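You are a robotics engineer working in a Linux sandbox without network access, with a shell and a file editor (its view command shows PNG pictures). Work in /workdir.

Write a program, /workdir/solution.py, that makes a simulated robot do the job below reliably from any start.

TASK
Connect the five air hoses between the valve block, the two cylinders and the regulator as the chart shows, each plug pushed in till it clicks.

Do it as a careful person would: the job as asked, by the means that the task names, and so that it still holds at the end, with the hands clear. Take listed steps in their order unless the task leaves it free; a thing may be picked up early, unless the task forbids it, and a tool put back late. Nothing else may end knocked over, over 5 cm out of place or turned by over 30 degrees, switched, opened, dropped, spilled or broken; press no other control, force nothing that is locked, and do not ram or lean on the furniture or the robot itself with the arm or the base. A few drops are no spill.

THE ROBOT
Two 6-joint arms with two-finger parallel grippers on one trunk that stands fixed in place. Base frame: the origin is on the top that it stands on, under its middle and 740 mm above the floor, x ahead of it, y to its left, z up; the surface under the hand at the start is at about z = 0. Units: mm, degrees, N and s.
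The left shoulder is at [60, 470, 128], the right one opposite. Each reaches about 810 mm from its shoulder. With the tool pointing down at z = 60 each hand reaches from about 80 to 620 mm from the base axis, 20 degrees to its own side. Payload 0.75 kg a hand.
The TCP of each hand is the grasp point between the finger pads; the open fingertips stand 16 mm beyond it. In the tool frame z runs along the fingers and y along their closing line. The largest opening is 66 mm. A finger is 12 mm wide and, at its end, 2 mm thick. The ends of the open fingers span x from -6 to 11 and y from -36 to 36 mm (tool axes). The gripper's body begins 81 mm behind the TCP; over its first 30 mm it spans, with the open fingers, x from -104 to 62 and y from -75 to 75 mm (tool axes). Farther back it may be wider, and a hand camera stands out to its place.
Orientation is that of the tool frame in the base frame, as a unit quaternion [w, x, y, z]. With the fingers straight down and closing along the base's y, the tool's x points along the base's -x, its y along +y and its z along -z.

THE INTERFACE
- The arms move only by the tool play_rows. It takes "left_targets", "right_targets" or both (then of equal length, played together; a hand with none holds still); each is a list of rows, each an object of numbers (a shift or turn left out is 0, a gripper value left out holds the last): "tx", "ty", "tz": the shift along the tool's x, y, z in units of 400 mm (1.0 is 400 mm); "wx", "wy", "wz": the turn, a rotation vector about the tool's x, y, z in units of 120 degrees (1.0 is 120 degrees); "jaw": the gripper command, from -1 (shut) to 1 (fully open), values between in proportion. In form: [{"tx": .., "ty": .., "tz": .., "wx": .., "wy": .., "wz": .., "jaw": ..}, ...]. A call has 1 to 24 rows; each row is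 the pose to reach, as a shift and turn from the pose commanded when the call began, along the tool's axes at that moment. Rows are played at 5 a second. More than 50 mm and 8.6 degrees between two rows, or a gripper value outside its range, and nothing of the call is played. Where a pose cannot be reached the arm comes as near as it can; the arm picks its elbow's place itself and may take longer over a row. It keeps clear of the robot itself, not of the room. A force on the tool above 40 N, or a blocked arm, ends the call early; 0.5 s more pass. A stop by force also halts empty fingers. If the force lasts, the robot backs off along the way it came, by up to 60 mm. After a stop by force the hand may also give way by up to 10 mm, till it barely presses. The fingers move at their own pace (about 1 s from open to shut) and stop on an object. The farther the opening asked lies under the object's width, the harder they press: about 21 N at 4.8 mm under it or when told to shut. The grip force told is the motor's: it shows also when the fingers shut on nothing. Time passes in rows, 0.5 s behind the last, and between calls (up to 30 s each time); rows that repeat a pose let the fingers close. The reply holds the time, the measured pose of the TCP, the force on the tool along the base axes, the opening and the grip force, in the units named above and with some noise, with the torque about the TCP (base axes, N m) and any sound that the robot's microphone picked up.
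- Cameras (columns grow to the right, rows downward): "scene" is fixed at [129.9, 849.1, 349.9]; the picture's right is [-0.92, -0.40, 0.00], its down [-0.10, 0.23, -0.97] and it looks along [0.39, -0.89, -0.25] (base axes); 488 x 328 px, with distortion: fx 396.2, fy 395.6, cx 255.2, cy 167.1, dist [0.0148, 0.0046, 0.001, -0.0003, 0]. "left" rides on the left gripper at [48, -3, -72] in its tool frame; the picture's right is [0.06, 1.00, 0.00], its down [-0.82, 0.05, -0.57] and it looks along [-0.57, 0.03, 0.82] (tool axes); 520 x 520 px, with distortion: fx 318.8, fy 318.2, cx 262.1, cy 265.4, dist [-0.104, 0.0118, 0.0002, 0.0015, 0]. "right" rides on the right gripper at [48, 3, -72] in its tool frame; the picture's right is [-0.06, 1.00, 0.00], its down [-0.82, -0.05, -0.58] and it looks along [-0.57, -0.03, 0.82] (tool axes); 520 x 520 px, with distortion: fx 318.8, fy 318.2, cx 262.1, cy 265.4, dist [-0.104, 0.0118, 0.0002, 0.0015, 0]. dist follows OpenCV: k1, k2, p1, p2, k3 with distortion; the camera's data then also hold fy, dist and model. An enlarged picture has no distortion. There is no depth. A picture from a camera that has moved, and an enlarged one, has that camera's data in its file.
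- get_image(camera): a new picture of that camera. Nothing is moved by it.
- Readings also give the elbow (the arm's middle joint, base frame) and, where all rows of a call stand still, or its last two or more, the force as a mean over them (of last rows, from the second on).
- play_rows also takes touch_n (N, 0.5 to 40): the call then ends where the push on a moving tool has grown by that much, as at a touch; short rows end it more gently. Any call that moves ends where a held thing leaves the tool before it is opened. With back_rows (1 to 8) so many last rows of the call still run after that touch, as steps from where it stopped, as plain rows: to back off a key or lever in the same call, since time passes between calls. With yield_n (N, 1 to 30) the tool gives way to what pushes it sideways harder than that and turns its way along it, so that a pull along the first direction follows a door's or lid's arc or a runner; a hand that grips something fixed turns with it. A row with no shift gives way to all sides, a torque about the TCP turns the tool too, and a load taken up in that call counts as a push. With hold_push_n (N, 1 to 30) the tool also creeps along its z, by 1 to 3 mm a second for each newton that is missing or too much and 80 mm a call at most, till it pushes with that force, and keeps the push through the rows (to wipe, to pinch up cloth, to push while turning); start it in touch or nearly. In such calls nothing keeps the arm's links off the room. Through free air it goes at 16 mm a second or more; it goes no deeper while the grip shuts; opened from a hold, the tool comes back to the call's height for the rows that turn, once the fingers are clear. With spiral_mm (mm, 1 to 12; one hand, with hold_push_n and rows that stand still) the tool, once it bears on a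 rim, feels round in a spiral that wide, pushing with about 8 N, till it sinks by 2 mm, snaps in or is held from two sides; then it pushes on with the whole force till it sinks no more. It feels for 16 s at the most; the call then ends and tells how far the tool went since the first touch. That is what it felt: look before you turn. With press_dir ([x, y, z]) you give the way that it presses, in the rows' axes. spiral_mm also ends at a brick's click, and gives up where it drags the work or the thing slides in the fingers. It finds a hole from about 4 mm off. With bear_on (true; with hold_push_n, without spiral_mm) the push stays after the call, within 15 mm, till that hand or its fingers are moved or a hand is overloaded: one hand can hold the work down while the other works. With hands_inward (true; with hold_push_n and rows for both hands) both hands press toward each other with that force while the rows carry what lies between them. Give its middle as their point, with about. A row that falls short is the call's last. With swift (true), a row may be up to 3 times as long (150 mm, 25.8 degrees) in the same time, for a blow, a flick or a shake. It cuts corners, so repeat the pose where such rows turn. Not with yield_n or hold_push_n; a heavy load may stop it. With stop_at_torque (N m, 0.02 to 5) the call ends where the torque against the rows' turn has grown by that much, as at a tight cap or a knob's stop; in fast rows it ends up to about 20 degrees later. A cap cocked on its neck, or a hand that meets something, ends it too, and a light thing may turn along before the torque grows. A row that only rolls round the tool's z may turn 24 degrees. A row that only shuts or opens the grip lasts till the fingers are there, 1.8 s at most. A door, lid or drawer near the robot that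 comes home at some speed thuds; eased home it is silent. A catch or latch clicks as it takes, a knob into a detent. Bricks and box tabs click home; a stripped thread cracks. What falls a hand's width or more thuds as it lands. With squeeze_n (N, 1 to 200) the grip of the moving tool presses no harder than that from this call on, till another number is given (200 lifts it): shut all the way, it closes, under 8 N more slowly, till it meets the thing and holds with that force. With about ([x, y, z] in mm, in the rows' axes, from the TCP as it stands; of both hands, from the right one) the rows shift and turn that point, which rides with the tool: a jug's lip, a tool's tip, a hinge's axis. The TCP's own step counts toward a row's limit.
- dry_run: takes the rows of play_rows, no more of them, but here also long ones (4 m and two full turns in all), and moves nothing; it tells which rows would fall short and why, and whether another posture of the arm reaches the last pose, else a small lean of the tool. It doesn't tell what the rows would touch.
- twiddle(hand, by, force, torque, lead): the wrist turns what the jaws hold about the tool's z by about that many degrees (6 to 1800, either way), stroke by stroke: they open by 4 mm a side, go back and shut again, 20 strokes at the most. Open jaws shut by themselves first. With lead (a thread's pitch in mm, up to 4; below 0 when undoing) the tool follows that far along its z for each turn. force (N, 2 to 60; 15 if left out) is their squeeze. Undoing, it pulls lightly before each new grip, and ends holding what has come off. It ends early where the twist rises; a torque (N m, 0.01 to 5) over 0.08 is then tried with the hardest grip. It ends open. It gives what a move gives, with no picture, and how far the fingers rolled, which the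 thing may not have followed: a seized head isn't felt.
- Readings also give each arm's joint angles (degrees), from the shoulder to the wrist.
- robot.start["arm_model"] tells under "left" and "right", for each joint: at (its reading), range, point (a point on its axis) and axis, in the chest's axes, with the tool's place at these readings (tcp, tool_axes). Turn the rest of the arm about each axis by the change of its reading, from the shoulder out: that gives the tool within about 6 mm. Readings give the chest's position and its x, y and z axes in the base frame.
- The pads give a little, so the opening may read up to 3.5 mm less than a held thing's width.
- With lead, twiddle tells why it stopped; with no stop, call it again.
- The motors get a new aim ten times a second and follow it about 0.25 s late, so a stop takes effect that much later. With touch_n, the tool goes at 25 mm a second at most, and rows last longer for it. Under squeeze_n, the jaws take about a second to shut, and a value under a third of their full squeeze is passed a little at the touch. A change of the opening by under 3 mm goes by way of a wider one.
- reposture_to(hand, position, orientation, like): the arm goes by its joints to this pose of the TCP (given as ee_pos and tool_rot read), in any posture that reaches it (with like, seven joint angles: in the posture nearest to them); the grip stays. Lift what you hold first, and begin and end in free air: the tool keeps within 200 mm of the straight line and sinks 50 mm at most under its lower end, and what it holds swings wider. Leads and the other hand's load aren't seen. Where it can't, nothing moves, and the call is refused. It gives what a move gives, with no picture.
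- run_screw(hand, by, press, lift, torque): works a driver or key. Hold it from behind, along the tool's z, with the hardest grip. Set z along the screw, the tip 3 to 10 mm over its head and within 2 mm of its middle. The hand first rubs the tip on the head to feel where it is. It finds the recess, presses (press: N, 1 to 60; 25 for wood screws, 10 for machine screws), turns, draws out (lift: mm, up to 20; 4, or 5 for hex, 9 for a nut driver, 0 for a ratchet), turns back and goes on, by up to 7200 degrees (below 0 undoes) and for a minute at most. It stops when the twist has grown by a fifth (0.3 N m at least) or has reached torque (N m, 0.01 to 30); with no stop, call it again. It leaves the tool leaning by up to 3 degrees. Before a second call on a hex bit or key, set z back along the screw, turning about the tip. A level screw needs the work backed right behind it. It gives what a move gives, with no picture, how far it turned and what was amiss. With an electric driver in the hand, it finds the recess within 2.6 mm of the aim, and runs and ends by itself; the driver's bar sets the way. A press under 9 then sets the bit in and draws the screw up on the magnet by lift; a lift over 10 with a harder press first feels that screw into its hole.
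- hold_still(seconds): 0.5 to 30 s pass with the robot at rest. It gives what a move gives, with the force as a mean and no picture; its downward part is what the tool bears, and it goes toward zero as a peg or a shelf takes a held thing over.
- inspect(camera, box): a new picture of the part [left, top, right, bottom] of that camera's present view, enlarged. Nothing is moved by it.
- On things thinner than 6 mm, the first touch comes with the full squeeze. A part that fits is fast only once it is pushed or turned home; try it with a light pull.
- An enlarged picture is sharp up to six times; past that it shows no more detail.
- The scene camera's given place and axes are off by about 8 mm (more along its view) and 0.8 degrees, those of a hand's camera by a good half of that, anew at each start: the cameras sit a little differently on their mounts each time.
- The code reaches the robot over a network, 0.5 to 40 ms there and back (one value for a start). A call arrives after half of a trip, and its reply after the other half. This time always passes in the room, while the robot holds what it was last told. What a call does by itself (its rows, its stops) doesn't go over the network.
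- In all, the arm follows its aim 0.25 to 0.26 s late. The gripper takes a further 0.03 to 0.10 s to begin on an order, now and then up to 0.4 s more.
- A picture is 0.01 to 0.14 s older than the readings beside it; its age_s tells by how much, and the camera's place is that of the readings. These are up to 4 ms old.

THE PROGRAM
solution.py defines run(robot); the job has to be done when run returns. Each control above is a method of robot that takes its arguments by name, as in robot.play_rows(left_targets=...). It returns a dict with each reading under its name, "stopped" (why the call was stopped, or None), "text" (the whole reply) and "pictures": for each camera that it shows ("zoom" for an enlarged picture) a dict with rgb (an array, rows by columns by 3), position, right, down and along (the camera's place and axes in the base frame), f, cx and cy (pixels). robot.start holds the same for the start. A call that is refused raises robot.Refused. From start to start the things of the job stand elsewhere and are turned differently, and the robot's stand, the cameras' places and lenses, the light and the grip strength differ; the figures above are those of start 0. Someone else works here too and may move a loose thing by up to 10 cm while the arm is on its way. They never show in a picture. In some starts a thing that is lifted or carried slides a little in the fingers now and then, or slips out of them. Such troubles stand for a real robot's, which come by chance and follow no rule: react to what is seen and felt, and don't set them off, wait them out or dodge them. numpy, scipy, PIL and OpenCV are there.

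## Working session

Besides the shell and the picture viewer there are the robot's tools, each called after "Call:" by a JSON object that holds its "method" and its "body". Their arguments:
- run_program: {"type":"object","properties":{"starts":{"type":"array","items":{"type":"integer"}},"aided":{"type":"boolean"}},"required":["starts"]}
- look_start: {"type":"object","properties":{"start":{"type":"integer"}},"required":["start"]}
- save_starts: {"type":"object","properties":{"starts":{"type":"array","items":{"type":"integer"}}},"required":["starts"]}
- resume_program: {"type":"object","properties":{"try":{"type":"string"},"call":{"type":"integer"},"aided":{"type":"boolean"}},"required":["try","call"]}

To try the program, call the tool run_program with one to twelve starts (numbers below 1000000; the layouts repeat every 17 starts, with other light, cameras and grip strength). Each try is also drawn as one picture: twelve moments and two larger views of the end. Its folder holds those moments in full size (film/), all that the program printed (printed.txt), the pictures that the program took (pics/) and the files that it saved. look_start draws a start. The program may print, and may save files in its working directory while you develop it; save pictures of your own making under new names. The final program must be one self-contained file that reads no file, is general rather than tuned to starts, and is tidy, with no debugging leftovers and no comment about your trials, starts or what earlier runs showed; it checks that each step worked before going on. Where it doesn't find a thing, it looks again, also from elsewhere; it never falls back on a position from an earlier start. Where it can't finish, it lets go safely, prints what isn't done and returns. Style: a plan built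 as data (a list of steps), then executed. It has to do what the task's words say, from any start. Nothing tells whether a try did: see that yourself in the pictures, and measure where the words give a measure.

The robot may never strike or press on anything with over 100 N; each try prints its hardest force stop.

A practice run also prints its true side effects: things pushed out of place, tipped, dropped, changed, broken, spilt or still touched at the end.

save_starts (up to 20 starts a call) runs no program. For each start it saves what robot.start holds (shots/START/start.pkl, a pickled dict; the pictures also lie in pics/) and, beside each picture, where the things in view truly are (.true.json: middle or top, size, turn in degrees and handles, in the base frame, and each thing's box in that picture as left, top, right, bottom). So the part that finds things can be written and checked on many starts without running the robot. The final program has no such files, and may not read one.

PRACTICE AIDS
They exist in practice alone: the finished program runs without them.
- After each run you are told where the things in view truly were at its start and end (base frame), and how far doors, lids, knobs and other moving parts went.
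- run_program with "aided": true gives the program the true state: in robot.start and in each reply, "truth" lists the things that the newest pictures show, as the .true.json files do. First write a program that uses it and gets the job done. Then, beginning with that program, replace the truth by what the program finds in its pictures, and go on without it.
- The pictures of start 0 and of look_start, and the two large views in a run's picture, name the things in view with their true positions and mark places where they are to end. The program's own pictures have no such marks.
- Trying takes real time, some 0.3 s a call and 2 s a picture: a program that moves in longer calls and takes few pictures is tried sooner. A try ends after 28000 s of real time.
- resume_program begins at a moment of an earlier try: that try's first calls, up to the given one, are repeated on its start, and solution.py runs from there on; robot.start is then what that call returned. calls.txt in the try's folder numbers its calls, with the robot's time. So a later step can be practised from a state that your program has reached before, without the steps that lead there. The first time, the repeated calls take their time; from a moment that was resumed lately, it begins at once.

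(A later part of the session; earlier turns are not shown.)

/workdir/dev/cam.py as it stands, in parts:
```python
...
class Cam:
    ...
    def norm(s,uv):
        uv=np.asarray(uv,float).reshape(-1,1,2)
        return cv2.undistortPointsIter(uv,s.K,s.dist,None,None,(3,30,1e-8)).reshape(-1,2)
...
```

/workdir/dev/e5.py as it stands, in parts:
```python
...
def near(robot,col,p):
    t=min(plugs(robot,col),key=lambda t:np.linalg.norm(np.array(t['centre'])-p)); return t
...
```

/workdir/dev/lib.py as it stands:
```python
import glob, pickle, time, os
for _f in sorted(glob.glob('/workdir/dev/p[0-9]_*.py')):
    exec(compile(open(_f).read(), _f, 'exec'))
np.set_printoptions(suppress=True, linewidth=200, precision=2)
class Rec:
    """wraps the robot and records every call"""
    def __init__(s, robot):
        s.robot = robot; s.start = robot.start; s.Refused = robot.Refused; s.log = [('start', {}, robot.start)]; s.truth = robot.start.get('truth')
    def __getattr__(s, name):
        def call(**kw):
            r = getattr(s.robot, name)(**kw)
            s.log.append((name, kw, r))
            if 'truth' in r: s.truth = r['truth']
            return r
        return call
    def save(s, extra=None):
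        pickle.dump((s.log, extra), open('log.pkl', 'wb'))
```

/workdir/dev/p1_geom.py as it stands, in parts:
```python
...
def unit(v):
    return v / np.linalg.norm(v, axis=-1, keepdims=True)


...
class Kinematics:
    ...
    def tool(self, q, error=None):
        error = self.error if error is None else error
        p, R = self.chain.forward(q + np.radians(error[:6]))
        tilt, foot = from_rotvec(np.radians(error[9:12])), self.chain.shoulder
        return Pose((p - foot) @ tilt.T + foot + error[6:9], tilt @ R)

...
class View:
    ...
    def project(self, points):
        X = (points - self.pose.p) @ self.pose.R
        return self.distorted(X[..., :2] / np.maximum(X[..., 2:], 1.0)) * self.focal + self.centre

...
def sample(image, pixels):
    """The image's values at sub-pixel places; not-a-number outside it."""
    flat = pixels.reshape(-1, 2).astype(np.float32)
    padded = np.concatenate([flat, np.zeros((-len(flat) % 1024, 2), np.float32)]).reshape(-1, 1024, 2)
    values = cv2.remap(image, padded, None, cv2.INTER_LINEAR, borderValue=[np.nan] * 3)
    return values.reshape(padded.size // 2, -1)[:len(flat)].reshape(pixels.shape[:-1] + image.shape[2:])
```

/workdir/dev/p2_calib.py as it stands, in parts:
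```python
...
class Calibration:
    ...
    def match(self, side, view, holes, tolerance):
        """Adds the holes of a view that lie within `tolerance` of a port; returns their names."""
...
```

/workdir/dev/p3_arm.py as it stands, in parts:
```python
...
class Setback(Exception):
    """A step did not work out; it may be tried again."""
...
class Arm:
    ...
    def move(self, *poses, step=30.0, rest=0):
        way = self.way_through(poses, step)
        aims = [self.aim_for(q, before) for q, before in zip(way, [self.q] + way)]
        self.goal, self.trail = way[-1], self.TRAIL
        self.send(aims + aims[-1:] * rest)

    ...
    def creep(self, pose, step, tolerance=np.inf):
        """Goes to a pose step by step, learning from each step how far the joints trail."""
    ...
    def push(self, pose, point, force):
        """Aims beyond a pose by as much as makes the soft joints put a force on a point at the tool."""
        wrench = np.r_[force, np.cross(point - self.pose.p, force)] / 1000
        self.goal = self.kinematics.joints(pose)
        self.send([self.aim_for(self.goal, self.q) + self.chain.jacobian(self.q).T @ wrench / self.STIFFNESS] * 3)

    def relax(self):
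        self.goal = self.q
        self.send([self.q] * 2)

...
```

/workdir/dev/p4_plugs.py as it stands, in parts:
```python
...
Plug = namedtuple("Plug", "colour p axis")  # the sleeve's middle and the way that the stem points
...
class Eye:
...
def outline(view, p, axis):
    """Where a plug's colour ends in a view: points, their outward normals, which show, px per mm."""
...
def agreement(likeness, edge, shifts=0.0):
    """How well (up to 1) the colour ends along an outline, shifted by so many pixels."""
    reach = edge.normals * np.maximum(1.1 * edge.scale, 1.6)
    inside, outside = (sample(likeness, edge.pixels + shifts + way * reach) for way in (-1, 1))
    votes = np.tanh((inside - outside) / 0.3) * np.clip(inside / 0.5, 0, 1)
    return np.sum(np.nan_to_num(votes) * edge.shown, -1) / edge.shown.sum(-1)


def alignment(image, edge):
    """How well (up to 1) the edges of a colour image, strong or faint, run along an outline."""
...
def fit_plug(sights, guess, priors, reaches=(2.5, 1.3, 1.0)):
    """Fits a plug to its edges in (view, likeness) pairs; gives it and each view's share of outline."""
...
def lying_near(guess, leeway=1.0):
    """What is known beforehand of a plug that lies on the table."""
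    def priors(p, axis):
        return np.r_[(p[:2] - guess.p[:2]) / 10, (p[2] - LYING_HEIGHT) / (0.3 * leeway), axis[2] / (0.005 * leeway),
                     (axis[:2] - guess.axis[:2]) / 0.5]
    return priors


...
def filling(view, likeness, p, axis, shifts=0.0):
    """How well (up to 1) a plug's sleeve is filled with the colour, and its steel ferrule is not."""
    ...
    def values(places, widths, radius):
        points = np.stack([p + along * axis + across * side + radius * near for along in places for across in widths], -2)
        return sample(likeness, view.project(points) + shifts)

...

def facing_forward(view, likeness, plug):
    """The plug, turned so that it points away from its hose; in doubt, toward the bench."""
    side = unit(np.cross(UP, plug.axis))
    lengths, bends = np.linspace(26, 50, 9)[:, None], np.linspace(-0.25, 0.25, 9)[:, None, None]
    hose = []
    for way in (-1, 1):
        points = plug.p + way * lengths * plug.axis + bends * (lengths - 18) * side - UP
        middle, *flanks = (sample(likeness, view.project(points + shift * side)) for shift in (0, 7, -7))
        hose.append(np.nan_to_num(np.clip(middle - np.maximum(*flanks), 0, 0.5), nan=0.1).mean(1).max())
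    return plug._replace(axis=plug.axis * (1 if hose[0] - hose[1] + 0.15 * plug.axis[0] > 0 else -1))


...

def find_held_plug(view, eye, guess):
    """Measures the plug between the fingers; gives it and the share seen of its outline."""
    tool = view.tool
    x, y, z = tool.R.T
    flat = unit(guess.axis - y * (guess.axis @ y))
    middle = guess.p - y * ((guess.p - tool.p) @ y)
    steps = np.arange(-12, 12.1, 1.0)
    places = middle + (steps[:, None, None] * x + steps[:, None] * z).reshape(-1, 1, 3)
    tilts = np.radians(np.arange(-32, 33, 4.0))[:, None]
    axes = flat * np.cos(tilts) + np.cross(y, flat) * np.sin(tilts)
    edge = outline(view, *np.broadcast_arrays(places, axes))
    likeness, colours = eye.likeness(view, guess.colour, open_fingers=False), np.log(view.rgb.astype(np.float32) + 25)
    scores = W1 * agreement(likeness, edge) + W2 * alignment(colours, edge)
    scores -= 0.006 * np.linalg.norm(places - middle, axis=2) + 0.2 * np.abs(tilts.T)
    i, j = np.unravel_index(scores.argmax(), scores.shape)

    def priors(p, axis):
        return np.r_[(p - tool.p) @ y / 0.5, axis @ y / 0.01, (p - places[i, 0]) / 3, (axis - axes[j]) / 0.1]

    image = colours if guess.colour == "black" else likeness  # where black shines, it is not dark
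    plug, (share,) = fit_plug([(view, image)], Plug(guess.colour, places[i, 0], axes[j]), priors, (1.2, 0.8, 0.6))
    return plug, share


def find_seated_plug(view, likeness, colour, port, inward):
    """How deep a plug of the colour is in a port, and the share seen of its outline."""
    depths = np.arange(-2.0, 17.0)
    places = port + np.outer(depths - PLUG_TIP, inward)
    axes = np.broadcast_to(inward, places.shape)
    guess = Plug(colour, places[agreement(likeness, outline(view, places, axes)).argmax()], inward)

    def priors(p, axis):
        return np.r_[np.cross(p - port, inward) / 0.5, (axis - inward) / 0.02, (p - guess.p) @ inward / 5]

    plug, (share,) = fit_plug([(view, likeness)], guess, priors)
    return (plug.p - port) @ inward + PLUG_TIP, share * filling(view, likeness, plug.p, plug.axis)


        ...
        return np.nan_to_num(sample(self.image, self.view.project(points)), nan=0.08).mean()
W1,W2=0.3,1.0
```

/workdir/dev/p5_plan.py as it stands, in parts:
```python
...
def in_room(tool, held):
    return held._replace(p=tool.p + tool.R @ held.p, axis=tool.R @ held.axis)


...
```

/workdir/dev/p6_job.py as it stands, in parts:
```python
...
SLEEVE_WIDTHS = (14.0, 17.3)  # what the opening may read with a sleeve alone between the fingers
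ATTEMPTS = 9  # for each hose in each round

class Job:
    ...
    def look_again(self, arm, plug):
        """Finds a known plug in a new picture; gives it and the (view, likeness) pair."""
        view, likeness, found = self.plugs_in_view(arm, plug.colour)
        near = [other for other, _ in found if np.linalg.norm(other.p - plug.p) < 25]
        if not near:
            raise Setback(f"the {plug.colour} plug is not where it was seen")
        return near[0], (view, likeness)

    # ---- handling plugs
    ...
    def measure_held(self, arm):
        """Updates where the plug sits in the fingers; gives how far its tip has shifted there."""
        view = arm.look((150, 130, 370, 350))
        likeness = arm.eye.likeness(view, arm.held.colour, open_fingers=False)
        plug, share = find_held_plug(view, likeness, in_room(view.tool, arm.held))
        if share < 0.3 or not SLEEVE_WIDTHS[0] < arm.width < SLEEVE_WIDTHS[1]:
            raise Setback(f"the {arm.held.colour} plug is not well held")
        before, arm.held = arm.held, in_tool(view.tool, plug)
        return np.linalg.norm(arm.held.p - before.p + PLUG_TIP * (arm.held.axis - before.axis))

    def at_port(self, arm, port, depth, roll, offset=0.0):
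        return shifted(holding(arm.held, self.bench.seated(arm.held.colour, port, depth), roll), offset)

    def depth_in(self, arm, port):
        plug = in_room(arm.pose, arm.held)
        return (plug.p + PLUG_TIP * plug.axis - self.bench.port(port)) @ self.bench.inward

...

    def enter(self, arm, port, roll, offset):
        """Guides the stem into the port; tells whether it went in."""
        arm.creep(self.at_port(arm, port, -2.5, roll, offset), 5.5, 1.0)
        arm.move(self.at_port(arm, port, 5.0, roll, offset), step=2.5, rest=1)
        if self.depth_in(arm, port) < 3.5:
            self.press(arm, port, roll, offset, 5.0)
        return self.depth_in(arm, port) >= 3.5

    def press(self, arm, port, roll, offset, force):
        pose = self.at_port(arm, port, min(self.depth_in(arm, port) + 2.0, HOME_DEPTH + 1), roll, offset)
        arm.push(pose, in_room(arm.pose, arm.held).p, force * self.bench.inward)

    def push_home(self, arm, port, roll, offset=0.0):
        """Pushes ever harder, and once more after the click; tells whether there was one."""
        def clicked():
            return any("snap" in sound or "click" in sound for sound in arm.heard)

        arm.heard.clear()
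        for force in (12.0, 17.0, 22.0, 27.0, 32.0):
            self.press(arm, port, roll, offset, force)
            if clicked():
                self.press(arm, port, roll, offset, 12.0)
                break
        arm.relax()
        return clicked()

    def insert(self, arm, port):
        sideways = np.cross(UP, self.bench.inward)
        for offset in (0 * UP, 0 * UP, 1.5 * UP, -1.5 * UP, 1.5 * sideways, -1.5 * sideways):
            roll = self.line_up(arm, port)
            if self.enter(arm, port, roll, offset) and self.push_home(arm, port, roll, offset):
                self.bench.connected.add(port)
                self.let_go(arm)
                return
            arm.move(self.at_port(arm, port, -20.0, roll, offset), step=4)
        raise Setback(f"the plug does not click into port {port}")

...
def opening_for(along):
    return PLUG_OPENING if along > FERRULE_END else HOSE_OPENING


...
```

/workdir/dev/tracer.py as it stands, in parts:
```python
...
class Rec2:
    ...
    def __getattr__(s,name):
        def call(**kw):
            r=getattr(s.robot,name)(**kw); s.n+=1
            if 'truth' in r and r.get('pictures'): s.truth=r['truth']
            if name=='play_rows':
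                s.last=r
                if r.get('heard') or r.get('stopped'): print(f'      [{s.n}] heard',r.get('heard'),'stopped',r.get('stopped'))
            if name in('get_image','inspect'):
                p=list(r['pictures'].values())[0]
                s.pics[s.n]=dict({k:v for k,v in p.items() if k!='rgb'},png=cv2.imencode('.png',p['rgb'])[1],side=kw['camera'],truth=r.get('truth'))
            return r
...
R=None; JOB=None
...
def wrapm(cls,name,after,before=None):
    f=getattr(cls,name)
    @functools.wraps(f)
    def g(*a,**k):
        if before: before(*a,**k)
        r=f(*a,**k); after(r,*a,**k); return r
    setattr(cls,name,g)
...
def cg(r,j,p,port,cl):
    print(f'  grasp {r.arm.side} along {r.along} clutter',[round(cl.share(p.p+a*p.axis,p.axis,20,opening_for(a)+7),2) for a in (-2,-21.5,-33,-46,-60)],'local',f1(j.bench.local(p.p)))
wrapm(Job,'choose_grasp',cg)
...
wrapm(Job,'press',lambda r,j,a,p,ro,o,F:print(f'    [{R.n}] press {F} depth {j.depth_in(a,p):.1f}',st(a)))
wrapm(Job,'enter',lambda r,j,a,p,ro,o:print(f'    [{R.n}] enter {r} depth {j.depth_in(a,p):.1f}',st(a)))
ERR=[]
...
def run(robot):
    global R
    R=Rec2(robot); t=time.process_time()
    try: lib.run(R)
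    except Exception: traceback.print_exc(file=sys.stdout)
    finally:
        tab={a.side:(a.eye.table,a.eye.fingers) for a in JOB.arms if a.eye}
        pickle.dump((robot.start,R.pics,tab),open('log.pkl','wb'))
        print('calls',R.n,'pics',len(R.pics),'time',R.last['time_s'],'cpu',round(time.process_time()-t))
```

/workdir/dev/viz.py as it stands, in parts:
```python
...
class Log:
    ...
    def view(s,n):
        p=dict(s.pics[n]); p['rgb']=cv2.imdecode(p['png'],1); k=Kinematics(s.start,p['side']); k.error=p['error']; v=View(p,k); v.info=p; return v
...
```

View /workdir/v/m.png

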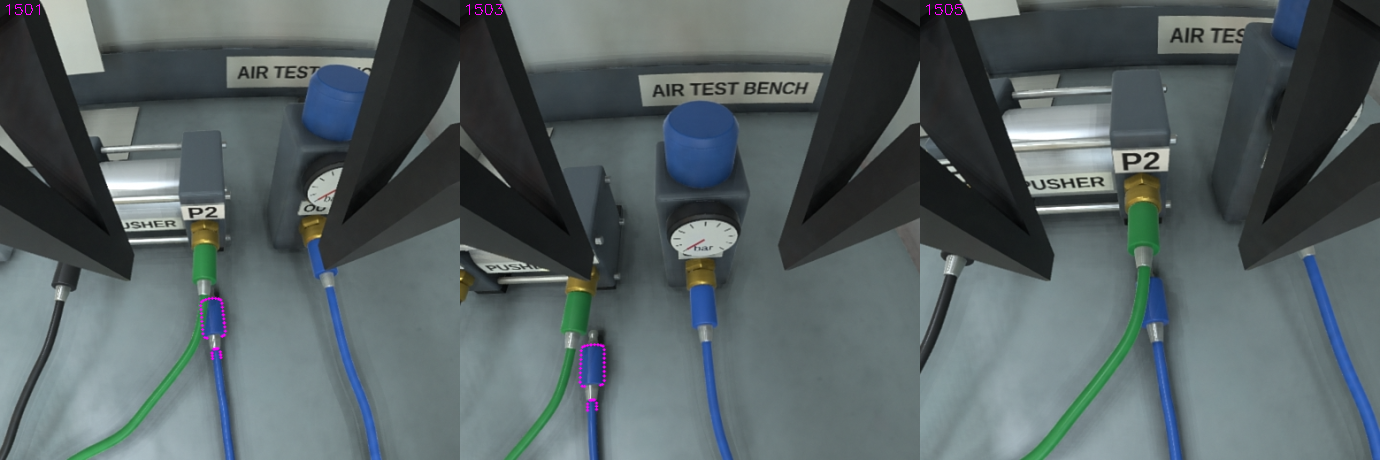

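```bash
cd /workdir; grep -B7 clicked runs/012_start1/printed.txt | grep -E "press|snap|clicked" | sed -E 's/.*press ([0-9]+).0 depth ([-0-9.]+).*F \[([-0-9.]+).*/\1:\2(\3)/; s/.*heard snap.*/SNAP/' | tr '\n' ' ' | sed 's/\. /.\n/g'
cd dev; python3 - <<'E'
s=open('p4_plugs.py').read()
a=s.index("def find_held_plug"); b=s.index("def find_seated_plug")
s=s[:a]+'''def find_close_plug(view, eye, colour, places, axes, handicap, priors):
    """The plug seen from close by, of many trial poses; gives it and the share seen of its outline."""
    likeness, colours = eye.likeness(view, colour, open_fingers=False), np.log(view.rgb.astype(np.float32) + 25)
    image = colours if colour == "black" else likeness  # where black shines, it is not dark

    def scores(places, axes):
        edge = outline(view, places, axes)
        return alignment(colours, edge) + 0.3 * agreement(likeness, edge) - handicap(places, axes)

    rough, fits = scores(places, axes), []
    for _ in range(4):
        guess = Plug(colour, places[rough.argmax()], axes[rough.argmax()])
        rough[np.linalg.norm(places - guess.p, axis=1) < 2.5] = -np.inf
        fits.append(fit_plug([(view, image)], guess, priors(guess), (1.4, 0.9, 0.6)))
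    plug, (share,) = fits[scores(np.array([plug.p for plug, _ in fits]), np.array([plug.axis for plug, _ in fits])).argmax()]
    return plug, share, filling(view, likeness, plug.p, plug.axis)


def find_held_plug(view, eye, expected):
    """Measures the plug between the fingers; gives it and the share seen of its outline."""
    x, y, z = view.tool.R.T
    middle, flat = expected.p - y * ((expected.p - view.tool.p) @ y), unit(expected.axis - y * (expected.axis @ y))
    steps, tilts = np.arange(-11, 11.1, 1.0), np.radians(np.arange(-30, 31, 3.0))
    across, along, tilt = (values.reshape(-1, 1) for values in np.meshgrid(steps, steps, tilts))

    def handicap(places, axes):
        return 0.008 * np.linalg.norm(places - middle, axis=1) + 0.2 * np.linalg.norm(axes - flat, axis=1)

    def priors(guess):
        return lambda p, axis: np.r_[(p - middle) @ y / 0.5, axis @ y / 0.01, (p - guess.p) / 3, (axis - guess.axis) / 0.1]

    return find_close_plug(view, eye, expected.colour, middle + across * x + along * z,
                           flat * np.cos(tilt) + np.cross(y, flat) * np.sin(tilt), handicap, priors)[:2]


'''+s[b:]
s=s.replace("W1,W2=0.3,1.0\n","")
s=s.replace('''def facing_forward(''','''def shows_in_part(view, likeness, plug):
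    """Whether a partly hidden plug is still where it was: some of its outline, or its hose, shows there."""
    fitted, (share,) = fit_plug([(view, likeness)], plug, lying_near(plug))
    hose = sample(likeness, view.project(plug.p + np.linspace(-26, -44, 7)[:, None] * plug.axis))
    return (share > 0.3 and np.linalg.norm(fitted.p - plug.p) < 3) or np.mean(hose > 0.6) > 0.7


def facing_forward(''')
open('p4_plugs.py','w').write(s)
E
time python3 t2.py 012,009
```

```text
12:8.4(-7.5) 17:9.6(-17.2) 22:12.9(-17.5) SNAP 27:14.7(-17.2) 12:14.7(-8.3) The black plug clicked into port 4.
12:6.3(-10.7) 17:8.2(-17.2) 22:11.4(-17.5) SNAP 27:13.5(-28.0) 12:13.5(-17.7) The green plug clicked into port P2.
12:6.9(-13.3) 17:8.8(-18.6) 22:9.5(-9.2) SNAP 27:11.9(-17.7) 12:12.7(-16.1) The green plug clicked into port 3.
12:6.1(-10.6) 17:9.2(-16.0) SNAP 22:13.7(-17.1) 12:13.9(-15.9) The red plug clicked into port F1.
5:5.1(-5.7) 12:8.4(-10.8) 17:10.1(-17.2) SNAP 22:13.4(-16.7) 12:13.7(-13.6) The red plug clicked into port 2.
12:7.3(-10.2) 17:10.0(-11.0) SNAP 22:13.9(-17.3) 12:14.2(-13.5) The yellow plug clicked into port 1.
12:5.6(-11.0) 17:8.3(-12.7) 22:10.6(-17.2) SNAP 27:14.3(-16.9) 12:14.4(-12.4) The yellow plug clicked into port F2.
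5:4.0(-0.9) 12:7.2(-8.1) 17:9.2(-17.0) SNAP 22:13.4(-20.0) 12:13.4(-17.2) The blue plug clicked into port OUT.
12:7.4(-10.3) 17:9.5(-18.4) SNAP 22:13.1(-19.4) 12:13.4(-16.8) The black plug clicked into port P1.
('012', 'black') 71 median [-2.68 -1.79 -0.24 -0.75  0.95] sd [0.69 0.6  0.45 0.51] minshare 0.82 bad []
('012', 'green') 2 median [-2.87 -0.82 -0.45 -0.26  0.81] sd [0.4  0.03 0.33 0.28] minshare 0.8 bad []
('012', 'red') 2 median [-1.41 -0.74 -0.28 -0.28  0.88] sd [0.31 0.24 0.06 0.02] minshare 0.8 bad []
('012', 'yellow') 2 median [-1.87 -0.78  0.46 -0.45  0.88] sd [0.34 0.1  0.25 0.38] minshare 0.82 bad []
('012', 'blue') 1 median [-3.27 -0.82  0.03 -0.78  0.77] sd [0. 0. 0. 0.] minshare 0.77 bad []
('009', 'yellow') 2 median [-0.83 -0.58 -0.26 -0.11  0.88] sd [0.2  0.06 0.36 0.07] minshare 0.82 bad []
('009', 'red') 9 median [-1.25 -0.91 -0.14 -0.48  0.84] sd [0.43 0.27 0.31 0.3 ] minshare 0.84 bad []
('009', 'black') 3 median [-1.22 -0.91 -0.49 -0.54  0.98] sd [0.31 0.17 0.2  0.13] minshare 0.95 bad []
real	1m41.313s
user	1m39.820s
sys	0m2.935s
```

```bash
cd /workdir/dev; python3 - <<'E'
s=open('p4_plugs.py').read()
a=s.index("def find_close_plug"); b=s.index("def find_seated_plug")
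s=s[:a]+'''def find_held_plug(view, eye, expected):
    """Measures the plug between the fingers; gives it and the share seen of its outline."""
    likeness = eye.likeness(view, expected.colour, open_fingers=False)
    colours = np.log(view.rgb.astype(np.float32) + 25)
    image = colours if expected.colour == "black" else likeness  # where black shines, it is not dark
    x, y, z = view.tool.R.T
    middle = expected.p - y * ((expected.p - view.tool.p) @ y)
    flat = unit(expected.axis - y * (expected.axis @ y))

    def scores(places, axes):
        edge = outline(view, places, axes)
        return (alignment(colours, edge) + 0.3 * agreement(likeness, edge)
                - 0.008 * np.linalg.norm(places - middle, axis=1) - 0.2 * np.linalg.norm(axes - flat, axis=1))

    def priors(p, axis):
        return np.r_[(p - middle) @ y / 0.5, axis @ y / 0.01, (p - guess.p) / 3, (axis - guess.axis) / 0.1]

    steps, tilts = np.arange(-11.0, 12.0), np.radians(np.arange(-30, 31, 3))
    across, along, tilt = (values.reshape(-1, 1) for values in np.meshgrid(steps, steps, tilts))
    places, axes = middle + across * x + along * z, flat * np.cos(tilt) + np.cross(y, flat) * np.sin(tilt)
    rough, fits = scores(places, axes), []
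    for _ in range(4):
        guess = Plug(expected.colour, places[rough.argmax()], axes[rough.argmax()])
        rough[np.linalg.norm(places - guess.p, axis=1) < 2.5] = -np.inf
        plug, (share,) = fit_plug([(view, image)], guess, priors, (1.4, 0.9, 0.6))
        fits.append((plug, share))
    return max(fits, key=lambda fit: scores(fit[0].p[None], fit[0].axis[None]).item())


'''+s[b:]
open('p4_plugs.py','w').write(s)
s=open('p6_job.py').read()
s=s.replace('''        if not near:
            raise Setback(f"the {plug.colour} plug is not where it was seen")
        return near[0], (view, likeness)
''','''        if not near and not shows_in_part(view, likeness, plug):
            raise Setback(f"the {plug.colour} plug is not where it was seen")
        return near[0] if near else plug, (view, likeness)
''')
s=s.replace('''        likeness = arm.eye.likeness(view, arm.held.colour, open_fingers=False)
        plug, share = find_held_plug(view, likeness, in_room(view.tool, arm.held))
        if share < 0.3 or''','''        plug, share = find_held_plug(view, arm.eye, in_room(view.tool, arm.held))
        if share < 0.45 or''')
a=s.index("    def enter("); b=s.index("    def insert(")
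s=s[:a]+'''    def press(self, arm, port, roll, offset, force):
        pose = self.at_port(arm, port, min(self.depth_in(arm, port) + 2.0, HOME_DEPTH + 2), roll, offset)
        arm.push(pose, in_room(arm.pose, arm.held).p, force * self.bench.inward)

    def push_home(self, arm, port, roll, offset=0.0):
        """Pushes ever harder, and once more after the click; tells whether there was one."""
        def clicked():
            return any("snap" in sound or "click" in sound for sound in arm.heard)

        arm.heard.clear()
        for force in (6.0, 12.0, 17.0, 22.0, 27.0, 31.0, 34.0):
            self.press(arm, port, roll, offset, force)
            if clicked():
                self.press(arm, port, roll, offset, 12.0)
                break
            if force > 10 and not 3.5 < self.depth_in(arm, port) < HOME_DEPTH + 6:  # on the rim, or past the port
                break
        arm.relax()
        return clicked()

'''+s[b:]
s=s.replace('''            if self.enter(arm, port, roll, offset) and self.push_home(arm, port, roll, offset):
''','''            arm.creep(self.at_port(arm, port, -2.5, roll, offset), 6.5, 1.0)
            arm.move(self.at_port(arm, port, 5.0, roll, offset), step=2.5, rest=1)
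            if self.push_home(arm, port, roll, offset):
''')
s=s.replace("ATTEMPTS = 9","ATTEMPTS = 7")
open('p6_job.py','w').write(s)
s=open('tracer.py').read()
a=s.index("wrapm(Job,'enter'"); b=s.index("ERR=[]")
s=s[:a]+s[b:]
s=s.replace("[round(cl.share(p.p+a*p.axis,p.axis,20,opening_for(a)+7),2) for","[int(100*cl.share(p.p+a*p.axis,p.axis,20,opening_for(a)+7)) for")
s=s.replace("        print('calls',R.n","        print('calls',R.n").replace('''    try: lib.run(R)
    except Exception: traceback.print_exc(file=sys.stdout)
    finally:
''','''    out=sys.stdout; sys.stdout=open('trace.txt','w')
    try: lib.run(R)
    except Exception: traceback.print_exc(file=sys.stdout); traceback.print_exc(file=out)
    finally:
        sys.stdout.close(); sys.stdout=out; T=open('trace.txt').read()
        print(T.strip().split('\\n')[-1][:200],'| setbacks',T.count('Setback'),'tugs',T.count('laid down'),'line-ups',T.count('lined up'),'pops',T.count('heard pop'))
''')
s=s.replace("            r=getattr(s.robot,name)(**kw); s.n+=1\n","            if len(s.pics)>260: raise RuntimeError('development limit')\n            r=getattr(s.robot,name)(**kw); s.n+=1\n")
open('tracer.py','w').write(s)
E
python3 -c "import tracer"
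```

```text
(no output)
```

Call:
{"method": "run_program", "body": {"starts": [0,9,13,15], "aided": true}}

```text
start 0: the program ran to its end; ended at 888 s after 690 calls; force stops 0; side effects: none; picture: runs/013_start0/film.png
truly, at the start (base frame, mm): red air hose middle [353.0, 368.0, 4.0]; red hose plug middle [485.0, 343.0, 9.0], turned -119.0 degrees; red hose plug middle [445.0, 270.0, 9.0], turned -119.0 degrees; yellow air hose middle [284.0, 37.0, 4.0]; yellow hose plug middle [373.0, 138.0, 9.0], turned -59.0 degrees; yellow hose plug middle [415.0, 66.0, 9.0], turned -59.0 degrees; green air hose middle [228.0, -108.0, 5.0]; green hose plug middle [355.0, -44.0, 8.0], turned -78.0 degrees; green hose plug middle [351.0, -122.0, 9.0], turned -74.0 degrees; black air hose middle [359.0, -4.0, 9.0]; black hose plug middle [484.0, 50.0, 8.0], turned -90.0 degrees; black hose plug middle [484.0, -34.0, 9.0], turned -89.0 degrees; blue air hose middle [247.0, -199.0, 6.0]; blue hose plug middle [373.0, -187.0, 9.0], turned -106.0 degrees; blue hose plug middle [369.0, -264.0, 9.0], turned -101.0 degrees; hose chart middle [676.0, 109.0, 197.0], turned -94.0 degrees
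truly, at the end (base frame, mm): red air hose middle [379.0, 208.0, 27.0]; red hose plug middle [496.0, 315.0, 45.0], turned -90.0 degrees; red hose plug middle [496.0, 95.0, 45.0], turned -91.0 degrees; yellow air hose middle [371.0, 179.0, 25.0]; yellow hose plug middle [496.0, 225.0, 45.0], turned -90.0 degrees; yellow hose plug middle [496.0, 145.0, 45.0], turned -90.0 degrees; green air hose middle [396.0, -112.0, 28.0]; green hose plug middle [496.0, 44.0, 45.0], turned -87.0 degrees; green hose plug middle [496.0, -269.0, 45.0], turned -92.0 degrees; black air hose middle [400.0, -139.0, 31.0]; black hose plug middle [496.0, -6.0, 45.0], turned -88.0 degrees; black hose plug middle [496.0, -170.0, 45.0], turned -91.0 degrees; blue air hose middle [405.0, -204.0, 36.0]; blue hose plug middle [496.0, -56.0, 45.0], turned 93.0 degrees; blue hose plug middle [496.0, -355.0, 45.0], turned 89.0 degrees
All five hoses are connected. | setbacks 1 tugs 1 line-ups 19 pops 1
calls 690 pics 145 time 888.2 cpu 90

start 9: the program ran to its end; ended at 1355 s after 1063 calls; force stops 1, the hardest at 40 N; side effects: none; picture: runs/013_start9/film.png
truly, at the start (base frame, mm): red air hose middle [293.0, 203.0, 6.0]; red hose plug middle [390.0, 301.0, 9.0], turned -61.0 degrees; red hose plug middle [423.0, 222.0, 9.0], turned -62.0 degrees; yellow air hose middle [317.0, 110.0, 6.0]; yellow hose plug middle [439.0, 142.0, 8.0], turned -98.0 degrees; yellow hose plug middle [448.0, 60.0, 9.0], turned -95.0 degrees; green air hose middle [329.0, -174.0, 4.0]; green hose plug middle [450.0, -121.0, 9.0], turned -88.0 degrees; green hose plug middle [461.0, -205.0, 9.0], turned -84.0 degrees; black air hose middle [367.0, 20.0, 6.0]; black hose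 plug middle [477.0, 99.0, 9.0], turned -74.0 degrees; black hose plug middle [502.0, 16.0, 9.0], turned -73.0 degrees; blue air hose middle [240.0, -190.0, 6.0]; blue hose plug middle [360.0, -213.0, 14.0], turned -119.0 degrees; blue hose plug middle [362.0, -239.0, 9.0], turned -98.0 degrees; hose chart middle [703.0, 70.0, 197.0], turned -90.0 degrees
truly, at the end (base frame, mm): red air hose middle [380.0, 206.0, 23.0]; red hose plug middle [496.0, 315.0, 45.0], turned -90.0 degrees; red hose plug middle [496.0, 95.0, 45.0], turned -90.0 degrees; yellow air hose middle [371.0, 186.0, 25.0]; yellow hose plug middle [496.0, 225.0, 45.0], turned -90.0 degrees; yellow hose plug middle [496.0, 145.0, 45.0], turned -90.0 degrees; green air hose middle [399.0, -111.0, 23.0]; green hose plug middle [496.0, 44.0, 45.0], turned -88.0 degrees; green hose plug middle [496.0, -270.0, 45.0], turned -90.0 degrees; black air hose middle [377.0, -77.0, 20.0]; black hose plug middle [496.0, -5.0, 44.0], turned -90.0 degrees; black hose plug middle [496.0, -170.0, 44.0], turned -90.0 degrees; blue air hose middle [400.0, -206.0, 34.0]; blue hose plug middle [496.0, -355.0, 45.0], turned -91.0 degrees; blue hose plug middle [496.0, -56.0, 45.0], turned -87.0 degrees
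All five hoses are connected. | setbacks 6 tugs 8 line-ups 24 pops 2
calls 1063 pics 226 time 1355.2 cpu 137

start 13: the program ran to its end; ended at 608 s after 475 calls; force stops 0; side effects: none; picture: runs/013_start13/film.png
truly, at the start (base frame, mm): red air hose middle [252.0, 208.0, 4.0]; red hose plug middle [386.0, 197.0, 9.0], turned -113.0 degrees; red hose plug middle [353.0, 120.0, 9.0], turned -113.0 degrees; yellow air hose middle [204.0, -76.0, 6.0]; yellow hose plug middle [327.0, -25.0, 9.0], turned -86.0 degrees; yellow hose plug middle [335.0, -112.0, 8.0], turned -88.0 degrees; green air hose middle [112.0, -208.0, 6.0]; green hose plug middle [234.0, -136.0, 8.0], turned -78.0 degrees; green hose plug middle [241.0, -242.0, 9.0], turned -83.0 degrees; black air hose middle [290.0, -24.0, 4.0]; black hose plug middle [421.0, 6.0, 9.0], turned -96.0 degrees; black hose plug middle [413.0, -78.0, 9.0], turned -95.0 degrees; blue air hose middle [171.0, -294.0, 6.0]; blue hose plug middle [293.0, -258.0, 9.0], turned -92.0 degrees; blue hose plug middle [304.0, -331.0, 9.0], turned -90.0 degrees
truly, at the end (base frame, mm): red air hose middle [330.0, 106.0, 23.0]; red hose plug middle [446.0, 215.0, 45.0], turned -90.0 degrees; red hose plug middle [446.0, -5.0, 45.0], turned -90.0 degrees; yellow air hose middle [375.0, -257.0, 27.0]; yellow hose plug middle [323.0, -145.0, 9.0], turned -138.0 degrees; yellow hose plug middle [346.0, -143.0, 8.0], turned -179.0 degrees; green air hose middle [347.0, -216.0, 27.0]; green hose plug middle [446.0, -56.0, 45.0], turned -89.0 degrees; green hose plug middle [446.0, -370.0, 45.0], turned -91.0 degrees; black air hose middle [345.0, -185.0, 61.0]; black hose plug middle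 [444.0, -106.0, 45.0], turned -89.0 degrees; black hose plug middle [446.0, -269.0, 45.0], turned -92.0 degrees; blue air hose middle [289.0, -230.0, 11.0]; blue hose plug middle [368.0, -323.0, 9.0], turned 53.0 degrees; blue hose plug middle [304.0, -347.0, 10.0], turned -2.0 degrees
Traceback (most recent call last):
  File "/workdir/dev/tracer.py", line 79, in run
    try: lib.run(R)
         ~~~~~~~^^^
  File "/workdir/dev/p6_job.py", line 380, in run
    step(job, *arguments)
    ~~~~^^^^^^^^^^^^^^^^^
  File "/workdir/dev/p6_job.py", line 308, in connect
    self.connect_next(colour)
    ~~~~~~~~~~~~~~~~~^^^^^^^^
  File "/workdir/dev/p6_job.py", line 279, in connect_next
    plug, port = self.choose(colour)
                 ~~~~~~~~~~~^^^^^^^^
  File "/workdir/dev/tracer.py", line 34, in g
    r=f(*a,**k); after(r,*a,**k); return r
  File "/workdir/dev/p6_job.py", line 113, in choose
    plugs = sorted(self.search(colour), key=lambda plug: self.bench.local(plug.p)[1])
                   ~~~~~~~~~~~^^^^^^^^
  File "/workdir/dev/p6_job.py", line 97, in search
    unseen = unseen[np.isnan(sample(likeness, view.project(corners))).any(1) | (view.depth(unseen) > 340)]
                             ~~~~~~^^^^^^^^^^^^^^^^^^^^^^^^^^^^^^^^^
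  File "/workdir/dev/p1_geom.py", line 232, in sample
    values = cv2.remap(image, padded, None, cv2.INTER_LINEAR, borderValue=[np.nan] * 3)
cv2.error: OpenCV(4.12.0) /io/opencv/modules/imgproc/src/imgwarp.cpp:1703: error: (-215:Assertion failed) !_map1.empty() in function 'remap'

cv2.error: OpenCV(4.12.0) /io/opencv/modules/imgproc/src/imgwarp.cpp:1703: error: (-215:Assertion failed) !_map1.empty() in function 'remap' | setbacks 1 tugs 1 line-ups 12 pops 0
calls 475 pics 106 time 607.7 cpu 68

start 15: the program ran to its end; ended at 1346 s after 1062 calls; force stops 0; side effects: none; picture: runs/013_start15/film.png
truly, at the start (base frame, mm): red air hose middle [326.0, 220.0, 4.0]; red hose plug middle [433.0, 295.0, 9.0], turned -77.0 degrees; red hose plug middle [463.0, 216.0, 9.0], turned -73.0 degrees; yellow air hose middle [333.0, 206.0, 9.0]; yellow hose plug middle [435.0, 135.0, 9.0], turned -144.0 degrees; yellow hose plug middle [399.0, 86.0, 9.0], turned -138.0 degrees; green air hose middle [272.0, -54.0, 4.0]; green hose plug middle [403.0, -24.0, 9.0], turned -95.0 degrees; green hose plug middle [395.0, -107.0, 9.0], turned -95.0 degrees; black air hose middle [368.0, -70.0, 11.0]; black hose plug middle [501.0, -91.0, 9.0], turned -119.0 degrees; black hose plug middle [460.0, -164.0, 8.0], turned -119.0 degrees; blue air hose middle [242.0, -307.0, 4.0]; blue hose plug middle [368.0, -261.0, 9.0], turned -88.0 degrees; blue hose plug middle [371.0, -345.0, 9.0], turned -88.0 degrees; hose chart middle [692.0, 5.0, 197.0], turned -91.0 degrees
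truly, at the end (base frame, mm): red air hose middle [379.0, 207.0, 23.0]; red hose plug middle [496.0, 315.0, 45.0], turned -89.0 degrees; red hose plug middle [496.0, 95.0, 44.0], turned -90.0 degrees; yellow air hose middle [379.0, 185.0, 30.0]; yellow hose plug middle [496.0, 225.0, 45.0], turned 90.0 degrees; green air hose middle [397.0, -112.0, 31.0]; green hose plug middle [496.0, 45.0, 45.0], turned -90.0 degrees; green hose plug middle [496.0, -270.0, 45.0], turned -90.0 degrees; black air hose middle [394.0, -57.0, 32.0]; black hose plug middle [496.0, -6.0, 44.0], turned -88.0 degrees; black hose plug middle [496.0, -169.0, 45.0], turned -92.0 degrees; blue air hose middle [342.0, -341.0, 15.0]; blue hose plug middle [407.0, -221.0, 9.0], turned -54.0 degrees; blue hose plug middle [496.0, -355.0, 45.0], turned -90.0 degrees
Traceback (most recent call last):
  File "/workdir/dev/tracer.py", line 79, in run
    try: lib.run(R)
         ~~~~~~~^^^
  File "/workdir/dev/p6_job.py", line 380, in run
    step(job, *arguments)
    ~~~~^^^^^^^^^^^^^^^^^
  File "/workdir/dev/p6_job.py", line 308, in connect
    self.connect_next(colour)
    ~~~~~~~~~~~~~~~~~^^^^^^^^
  File "/workdir/dev/p6_job.py", line 279, in connect_next
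    plug, port = self.choose(colour)
                 ~~~~~~~~~~~^^^^^^^^
  File "/workdir/dev/tracer.py", line 34, in g
    r=f(*a,**k); after(r,*a,**k); return r
  File "/workdir/dev/p6_job.py", line 113, in choose
    plugs = sorted(self.search(colour), key=lambda plug: self.bench.local(plug.p)[1])
                   ~~~~~~~~~~~^^^^^^^^
  File "/workdir/dev/p6_job.py", line 92, in search
    arm = self.go_to_view(spot, 150.0, yaw)
  File "/workdir/dev/p6_job.py", line 36, in go_to_view
    self.use(arm).travel(pose)
    ~~~~~~~~~~~~~~~~~~~~^^^^^^
  File "/workdir/dev/p3_arm.py", line 119, in travel
    self.move(*([pose] if near else [raised(self.target), raised(pose), pose]), rest=1)
    ~~~~~~~~~^^^^^^^^^^^^^^^^^^^^^^^^^^^^^^^^^^^^^^^^^^^^^^^^^^^^^^^^^^^^^^^^^^^^^^^^^^
  File "/workdir/dev/p3_arm.py", line 114, in move
    self.send(aims + aims[-1:] * rest)
    ~~~~~~~~~^^^^^^^^^^^^^^^^^^^^^^^^^
  File "/workdir/dev/tracer.py", line 34, in g
    r=f(*a,**k); after(r,*a,**k); return r
  File "/workdir/dev/p3_arm.py", line 81, in send
    reply = self.robot.play_rows(**{self.side + "_targets": rows})
  File "/workdir/dev/tracer.py", line 11, in call
    if len(s.pics)>260: raise RuntimeError('development limit')
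                        ^^^^^^^^^^^^^^^^^^^^^^^^^^^^^^^^^^^^^^^
RuntimeError: development limit
RuntimeError: development limit | setbacks 21 tugs 6 line-ups 27 pops 0
calls 1062 pics 261 time 1345.9 cpu 170
```

```bash
cd /workdir; cat > dev/tr.sh <<'E'
#!/bin/bash
# compact trace
grep -v -E "crept|before shut|view |lined up|ahead" /workdir/runs/$1/trace.txt | python3 -c "
import sys,re
out=[]
for l in sys.stdin:
    l=l.rstrip()
    m=re.match(r'\s+\[(\d+)\] press ([\d.]+) depth ([-\d.]+)',l)
    if m: out[-1]+=f' {float(m[2]):.0f}:{m[3]}'; continue
    m=re.match(r'\s+\[(\d+)\] heard (\w+) stopped (.*)',l)
    if m: out[-1]+=f' [{m[1]}]{m[2].upper()}'+('' if m[3]=='None' else ' STOP '+m[3][:70]); continue
    m=re.match(r'\s+\[(\d+)\] shut .* w ([\d.]+)',l)
    if m: out[-1]+=f' [{m[1]}]w{m[2]}'; continue
    m=re.match(r'\s+\[(\d+)\] held (\[.*?\] [-\d.]+) was .* share ([\d.]+)',l)
    if m: out.append(f'   [{m[1]}] held {m[2]} s{m[3]}'); continue
    if 'seated' in l and float(l.split('share ')[1][:4])>.6 and float(l.split('depth ')[1].split()[0])>12: continue
    if 'clicked' in l: out[-1]+=' OK'; continue
    if l.startswith('  grasp'): out[-1]+=' |'+l.split(' local')[0].replace('  grasp',''); continue
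    if l.startswith('  aimed'): out[-1]+=' p'+l.split('pitch ')[1].split()[0]; continue
    if l.startswith(' choose'): l=re.sub(r'\.\d','',l).replace(' tilt 90','').replace(' choose ','')
    if l.startswith('calib'): l=l[:60]
    out.append(l[:150])
print('\n'.join(out))"
E
chmod +x dev/tr.sh; dev/tr.sh 013_start13 | head -40
```

```text
calib share 0.92 [460.03 -52.56   0.42] {'left': (22, 8), 'r
black [420, 5, 8] [-7, 0] -> 4 true [421, 6, 9] -6 | right along -2.0 clutter [0, 0, 0, 0, 0] p30 [61]w15.4
   [66] held [0.2, 0.9, 15.2] 29.4 s0.95 6:4.4 12:9.0 17:10.2 [75]SNAP 22:13.1 12:14.1 OK
black [407, -97, 8] [8, -0] -> P1 true [407, -99, 9] 9 | right along -2.0 clutter [0, 1, 5, 3, 26] p30 [98]w15.5
   [103] held [-0.3, 0.6, 13.6] 29.4 s0.91 6:1.8 12:2.0
   [118] held [-0.8, 0.5, 14.3] 29.1 s0.82 6:2.9 12:2.9
   [133] held [-1.0, 0.6, 14.7] 28.9 s0.80 6:2.9 12:3.1
   [148] held [-1.3, 0.6, 15.1] 28.6 s0.80 6:3.7 12:3.7 17:3.7 22:3.6 27:3.8 31:3.8 34:3.8
   [168] held [-1.6, 0.5, 15.6] 28.2 s0.86 6:4.2 12:4.1 17:4.1 22:4.1 27:4.2 31:4.2 34:4.2
   [186] held [-1.5, 0.5, 15.6] 28.3 s0.82 6:4.0 12:4.3 17:3.9 22:3.9 27:4.0 31:4.0 34:4.1
Setback with the black hose: the plug does not click into port P1
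  [208] laid down at black [381.4, -267.5, 10.5] [1.3, 0.0]
black [448, -232, 8] [21, -0] -> P1 true [446, -234, 9] 23 | right along -2.0 clutter [2, 0, 0, 0, 0] p31 [223]w15.5
   [228] held [-0.3, 0.8, 14.8] 29.5 s0.95 6:4.4 12:6.6 17:9.1 22:11.9 [239]SNAP 27:14.4 12:14.4 OK
green [243, -240, 8] [8, 0] -> P2 true [242, -241, 9] 8 tilt 92 | right along -2.0 clutter [19, 22, 31, 26, 25] p30 [267]w15.9
   [272] held [0.4, 0.9, 17.0] 28.0 s0.86
   [275] held [0.4, 0.9, 17.0] 28.0 s0.82 6:6.2 12:7.8 17:11.0 [284]SNAP 22:13.5 12:13.6 OK
green [284, -169, 8] [57, 0] -> 3 true [282, -170, 9] 56 | right along -2.0 clutter [0, 9, 15, 22, 23] p25 [306]w15.7
   [311] held [-0.3, 0.9, 13.6] 24.6 s0.70 6:3.8 12:5.2 17:7.7 22:8.8 27:10.0 31:12.3 [326]SNAP 34:13.8 12:13.9 OK
red [385, 199, 8] [-22, 0] -> F1 true [386, 197, 9] -23 | left along -2.0 clutter [0, 0, 0, 0, 0] p25 [346]w15.8
   [351] held [1.8, 1.0, 13.0] 24.8 s1.00 6:7.3 12:10.2 17:12.9 [362]SNAP 22:14.5 12:14.4 OK
red [375, 99, 8] [-27, -0] -> 2 true [374, 97, 9] -27 | left along -2.0 clutter [0, 0, 0, 0, 0] p30 [381]w15.7
   [386] held [1.3, 1.0, 13.8] 29.8 s0.98 6:1.6 12:4.6 17:9.6 [398]SNAP 22:13.3 12:14.1 OK
Traceback (most recent call last):
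  File "/workdir/dev/tracer.py", line 79, in run
    try: lib.run(R)
         ~~~~~~~^^^
  File "/workdir/dev/p6_job.py", line 380, in run
    step(job, *arguments)
    ~~~~^^^^^^^^^^^^^^^^^
  File "/workdir/dev/p6_job.py", line 308, in connect
    self.connect_next(colour)
    ~~~~~~~~~~~~~~~~~^^^^^^^^
  File "/workdir/dev/p6_job.py", line 279, in connect_next
    plug, port = self.choose(colour)
                 ~~~~~~~~~~~^^^^^^^^
  File "/workdir/dev/tracer.py", line 34, in g
    r=f(*a,**k); after(r,*a,**k); return r
  File "/workdir/dev/p6_job.py", line 113, in choose
    plugs = sorted(self.search(colour), key=lambda plug: self.bench.local(plug.p)[1])
```

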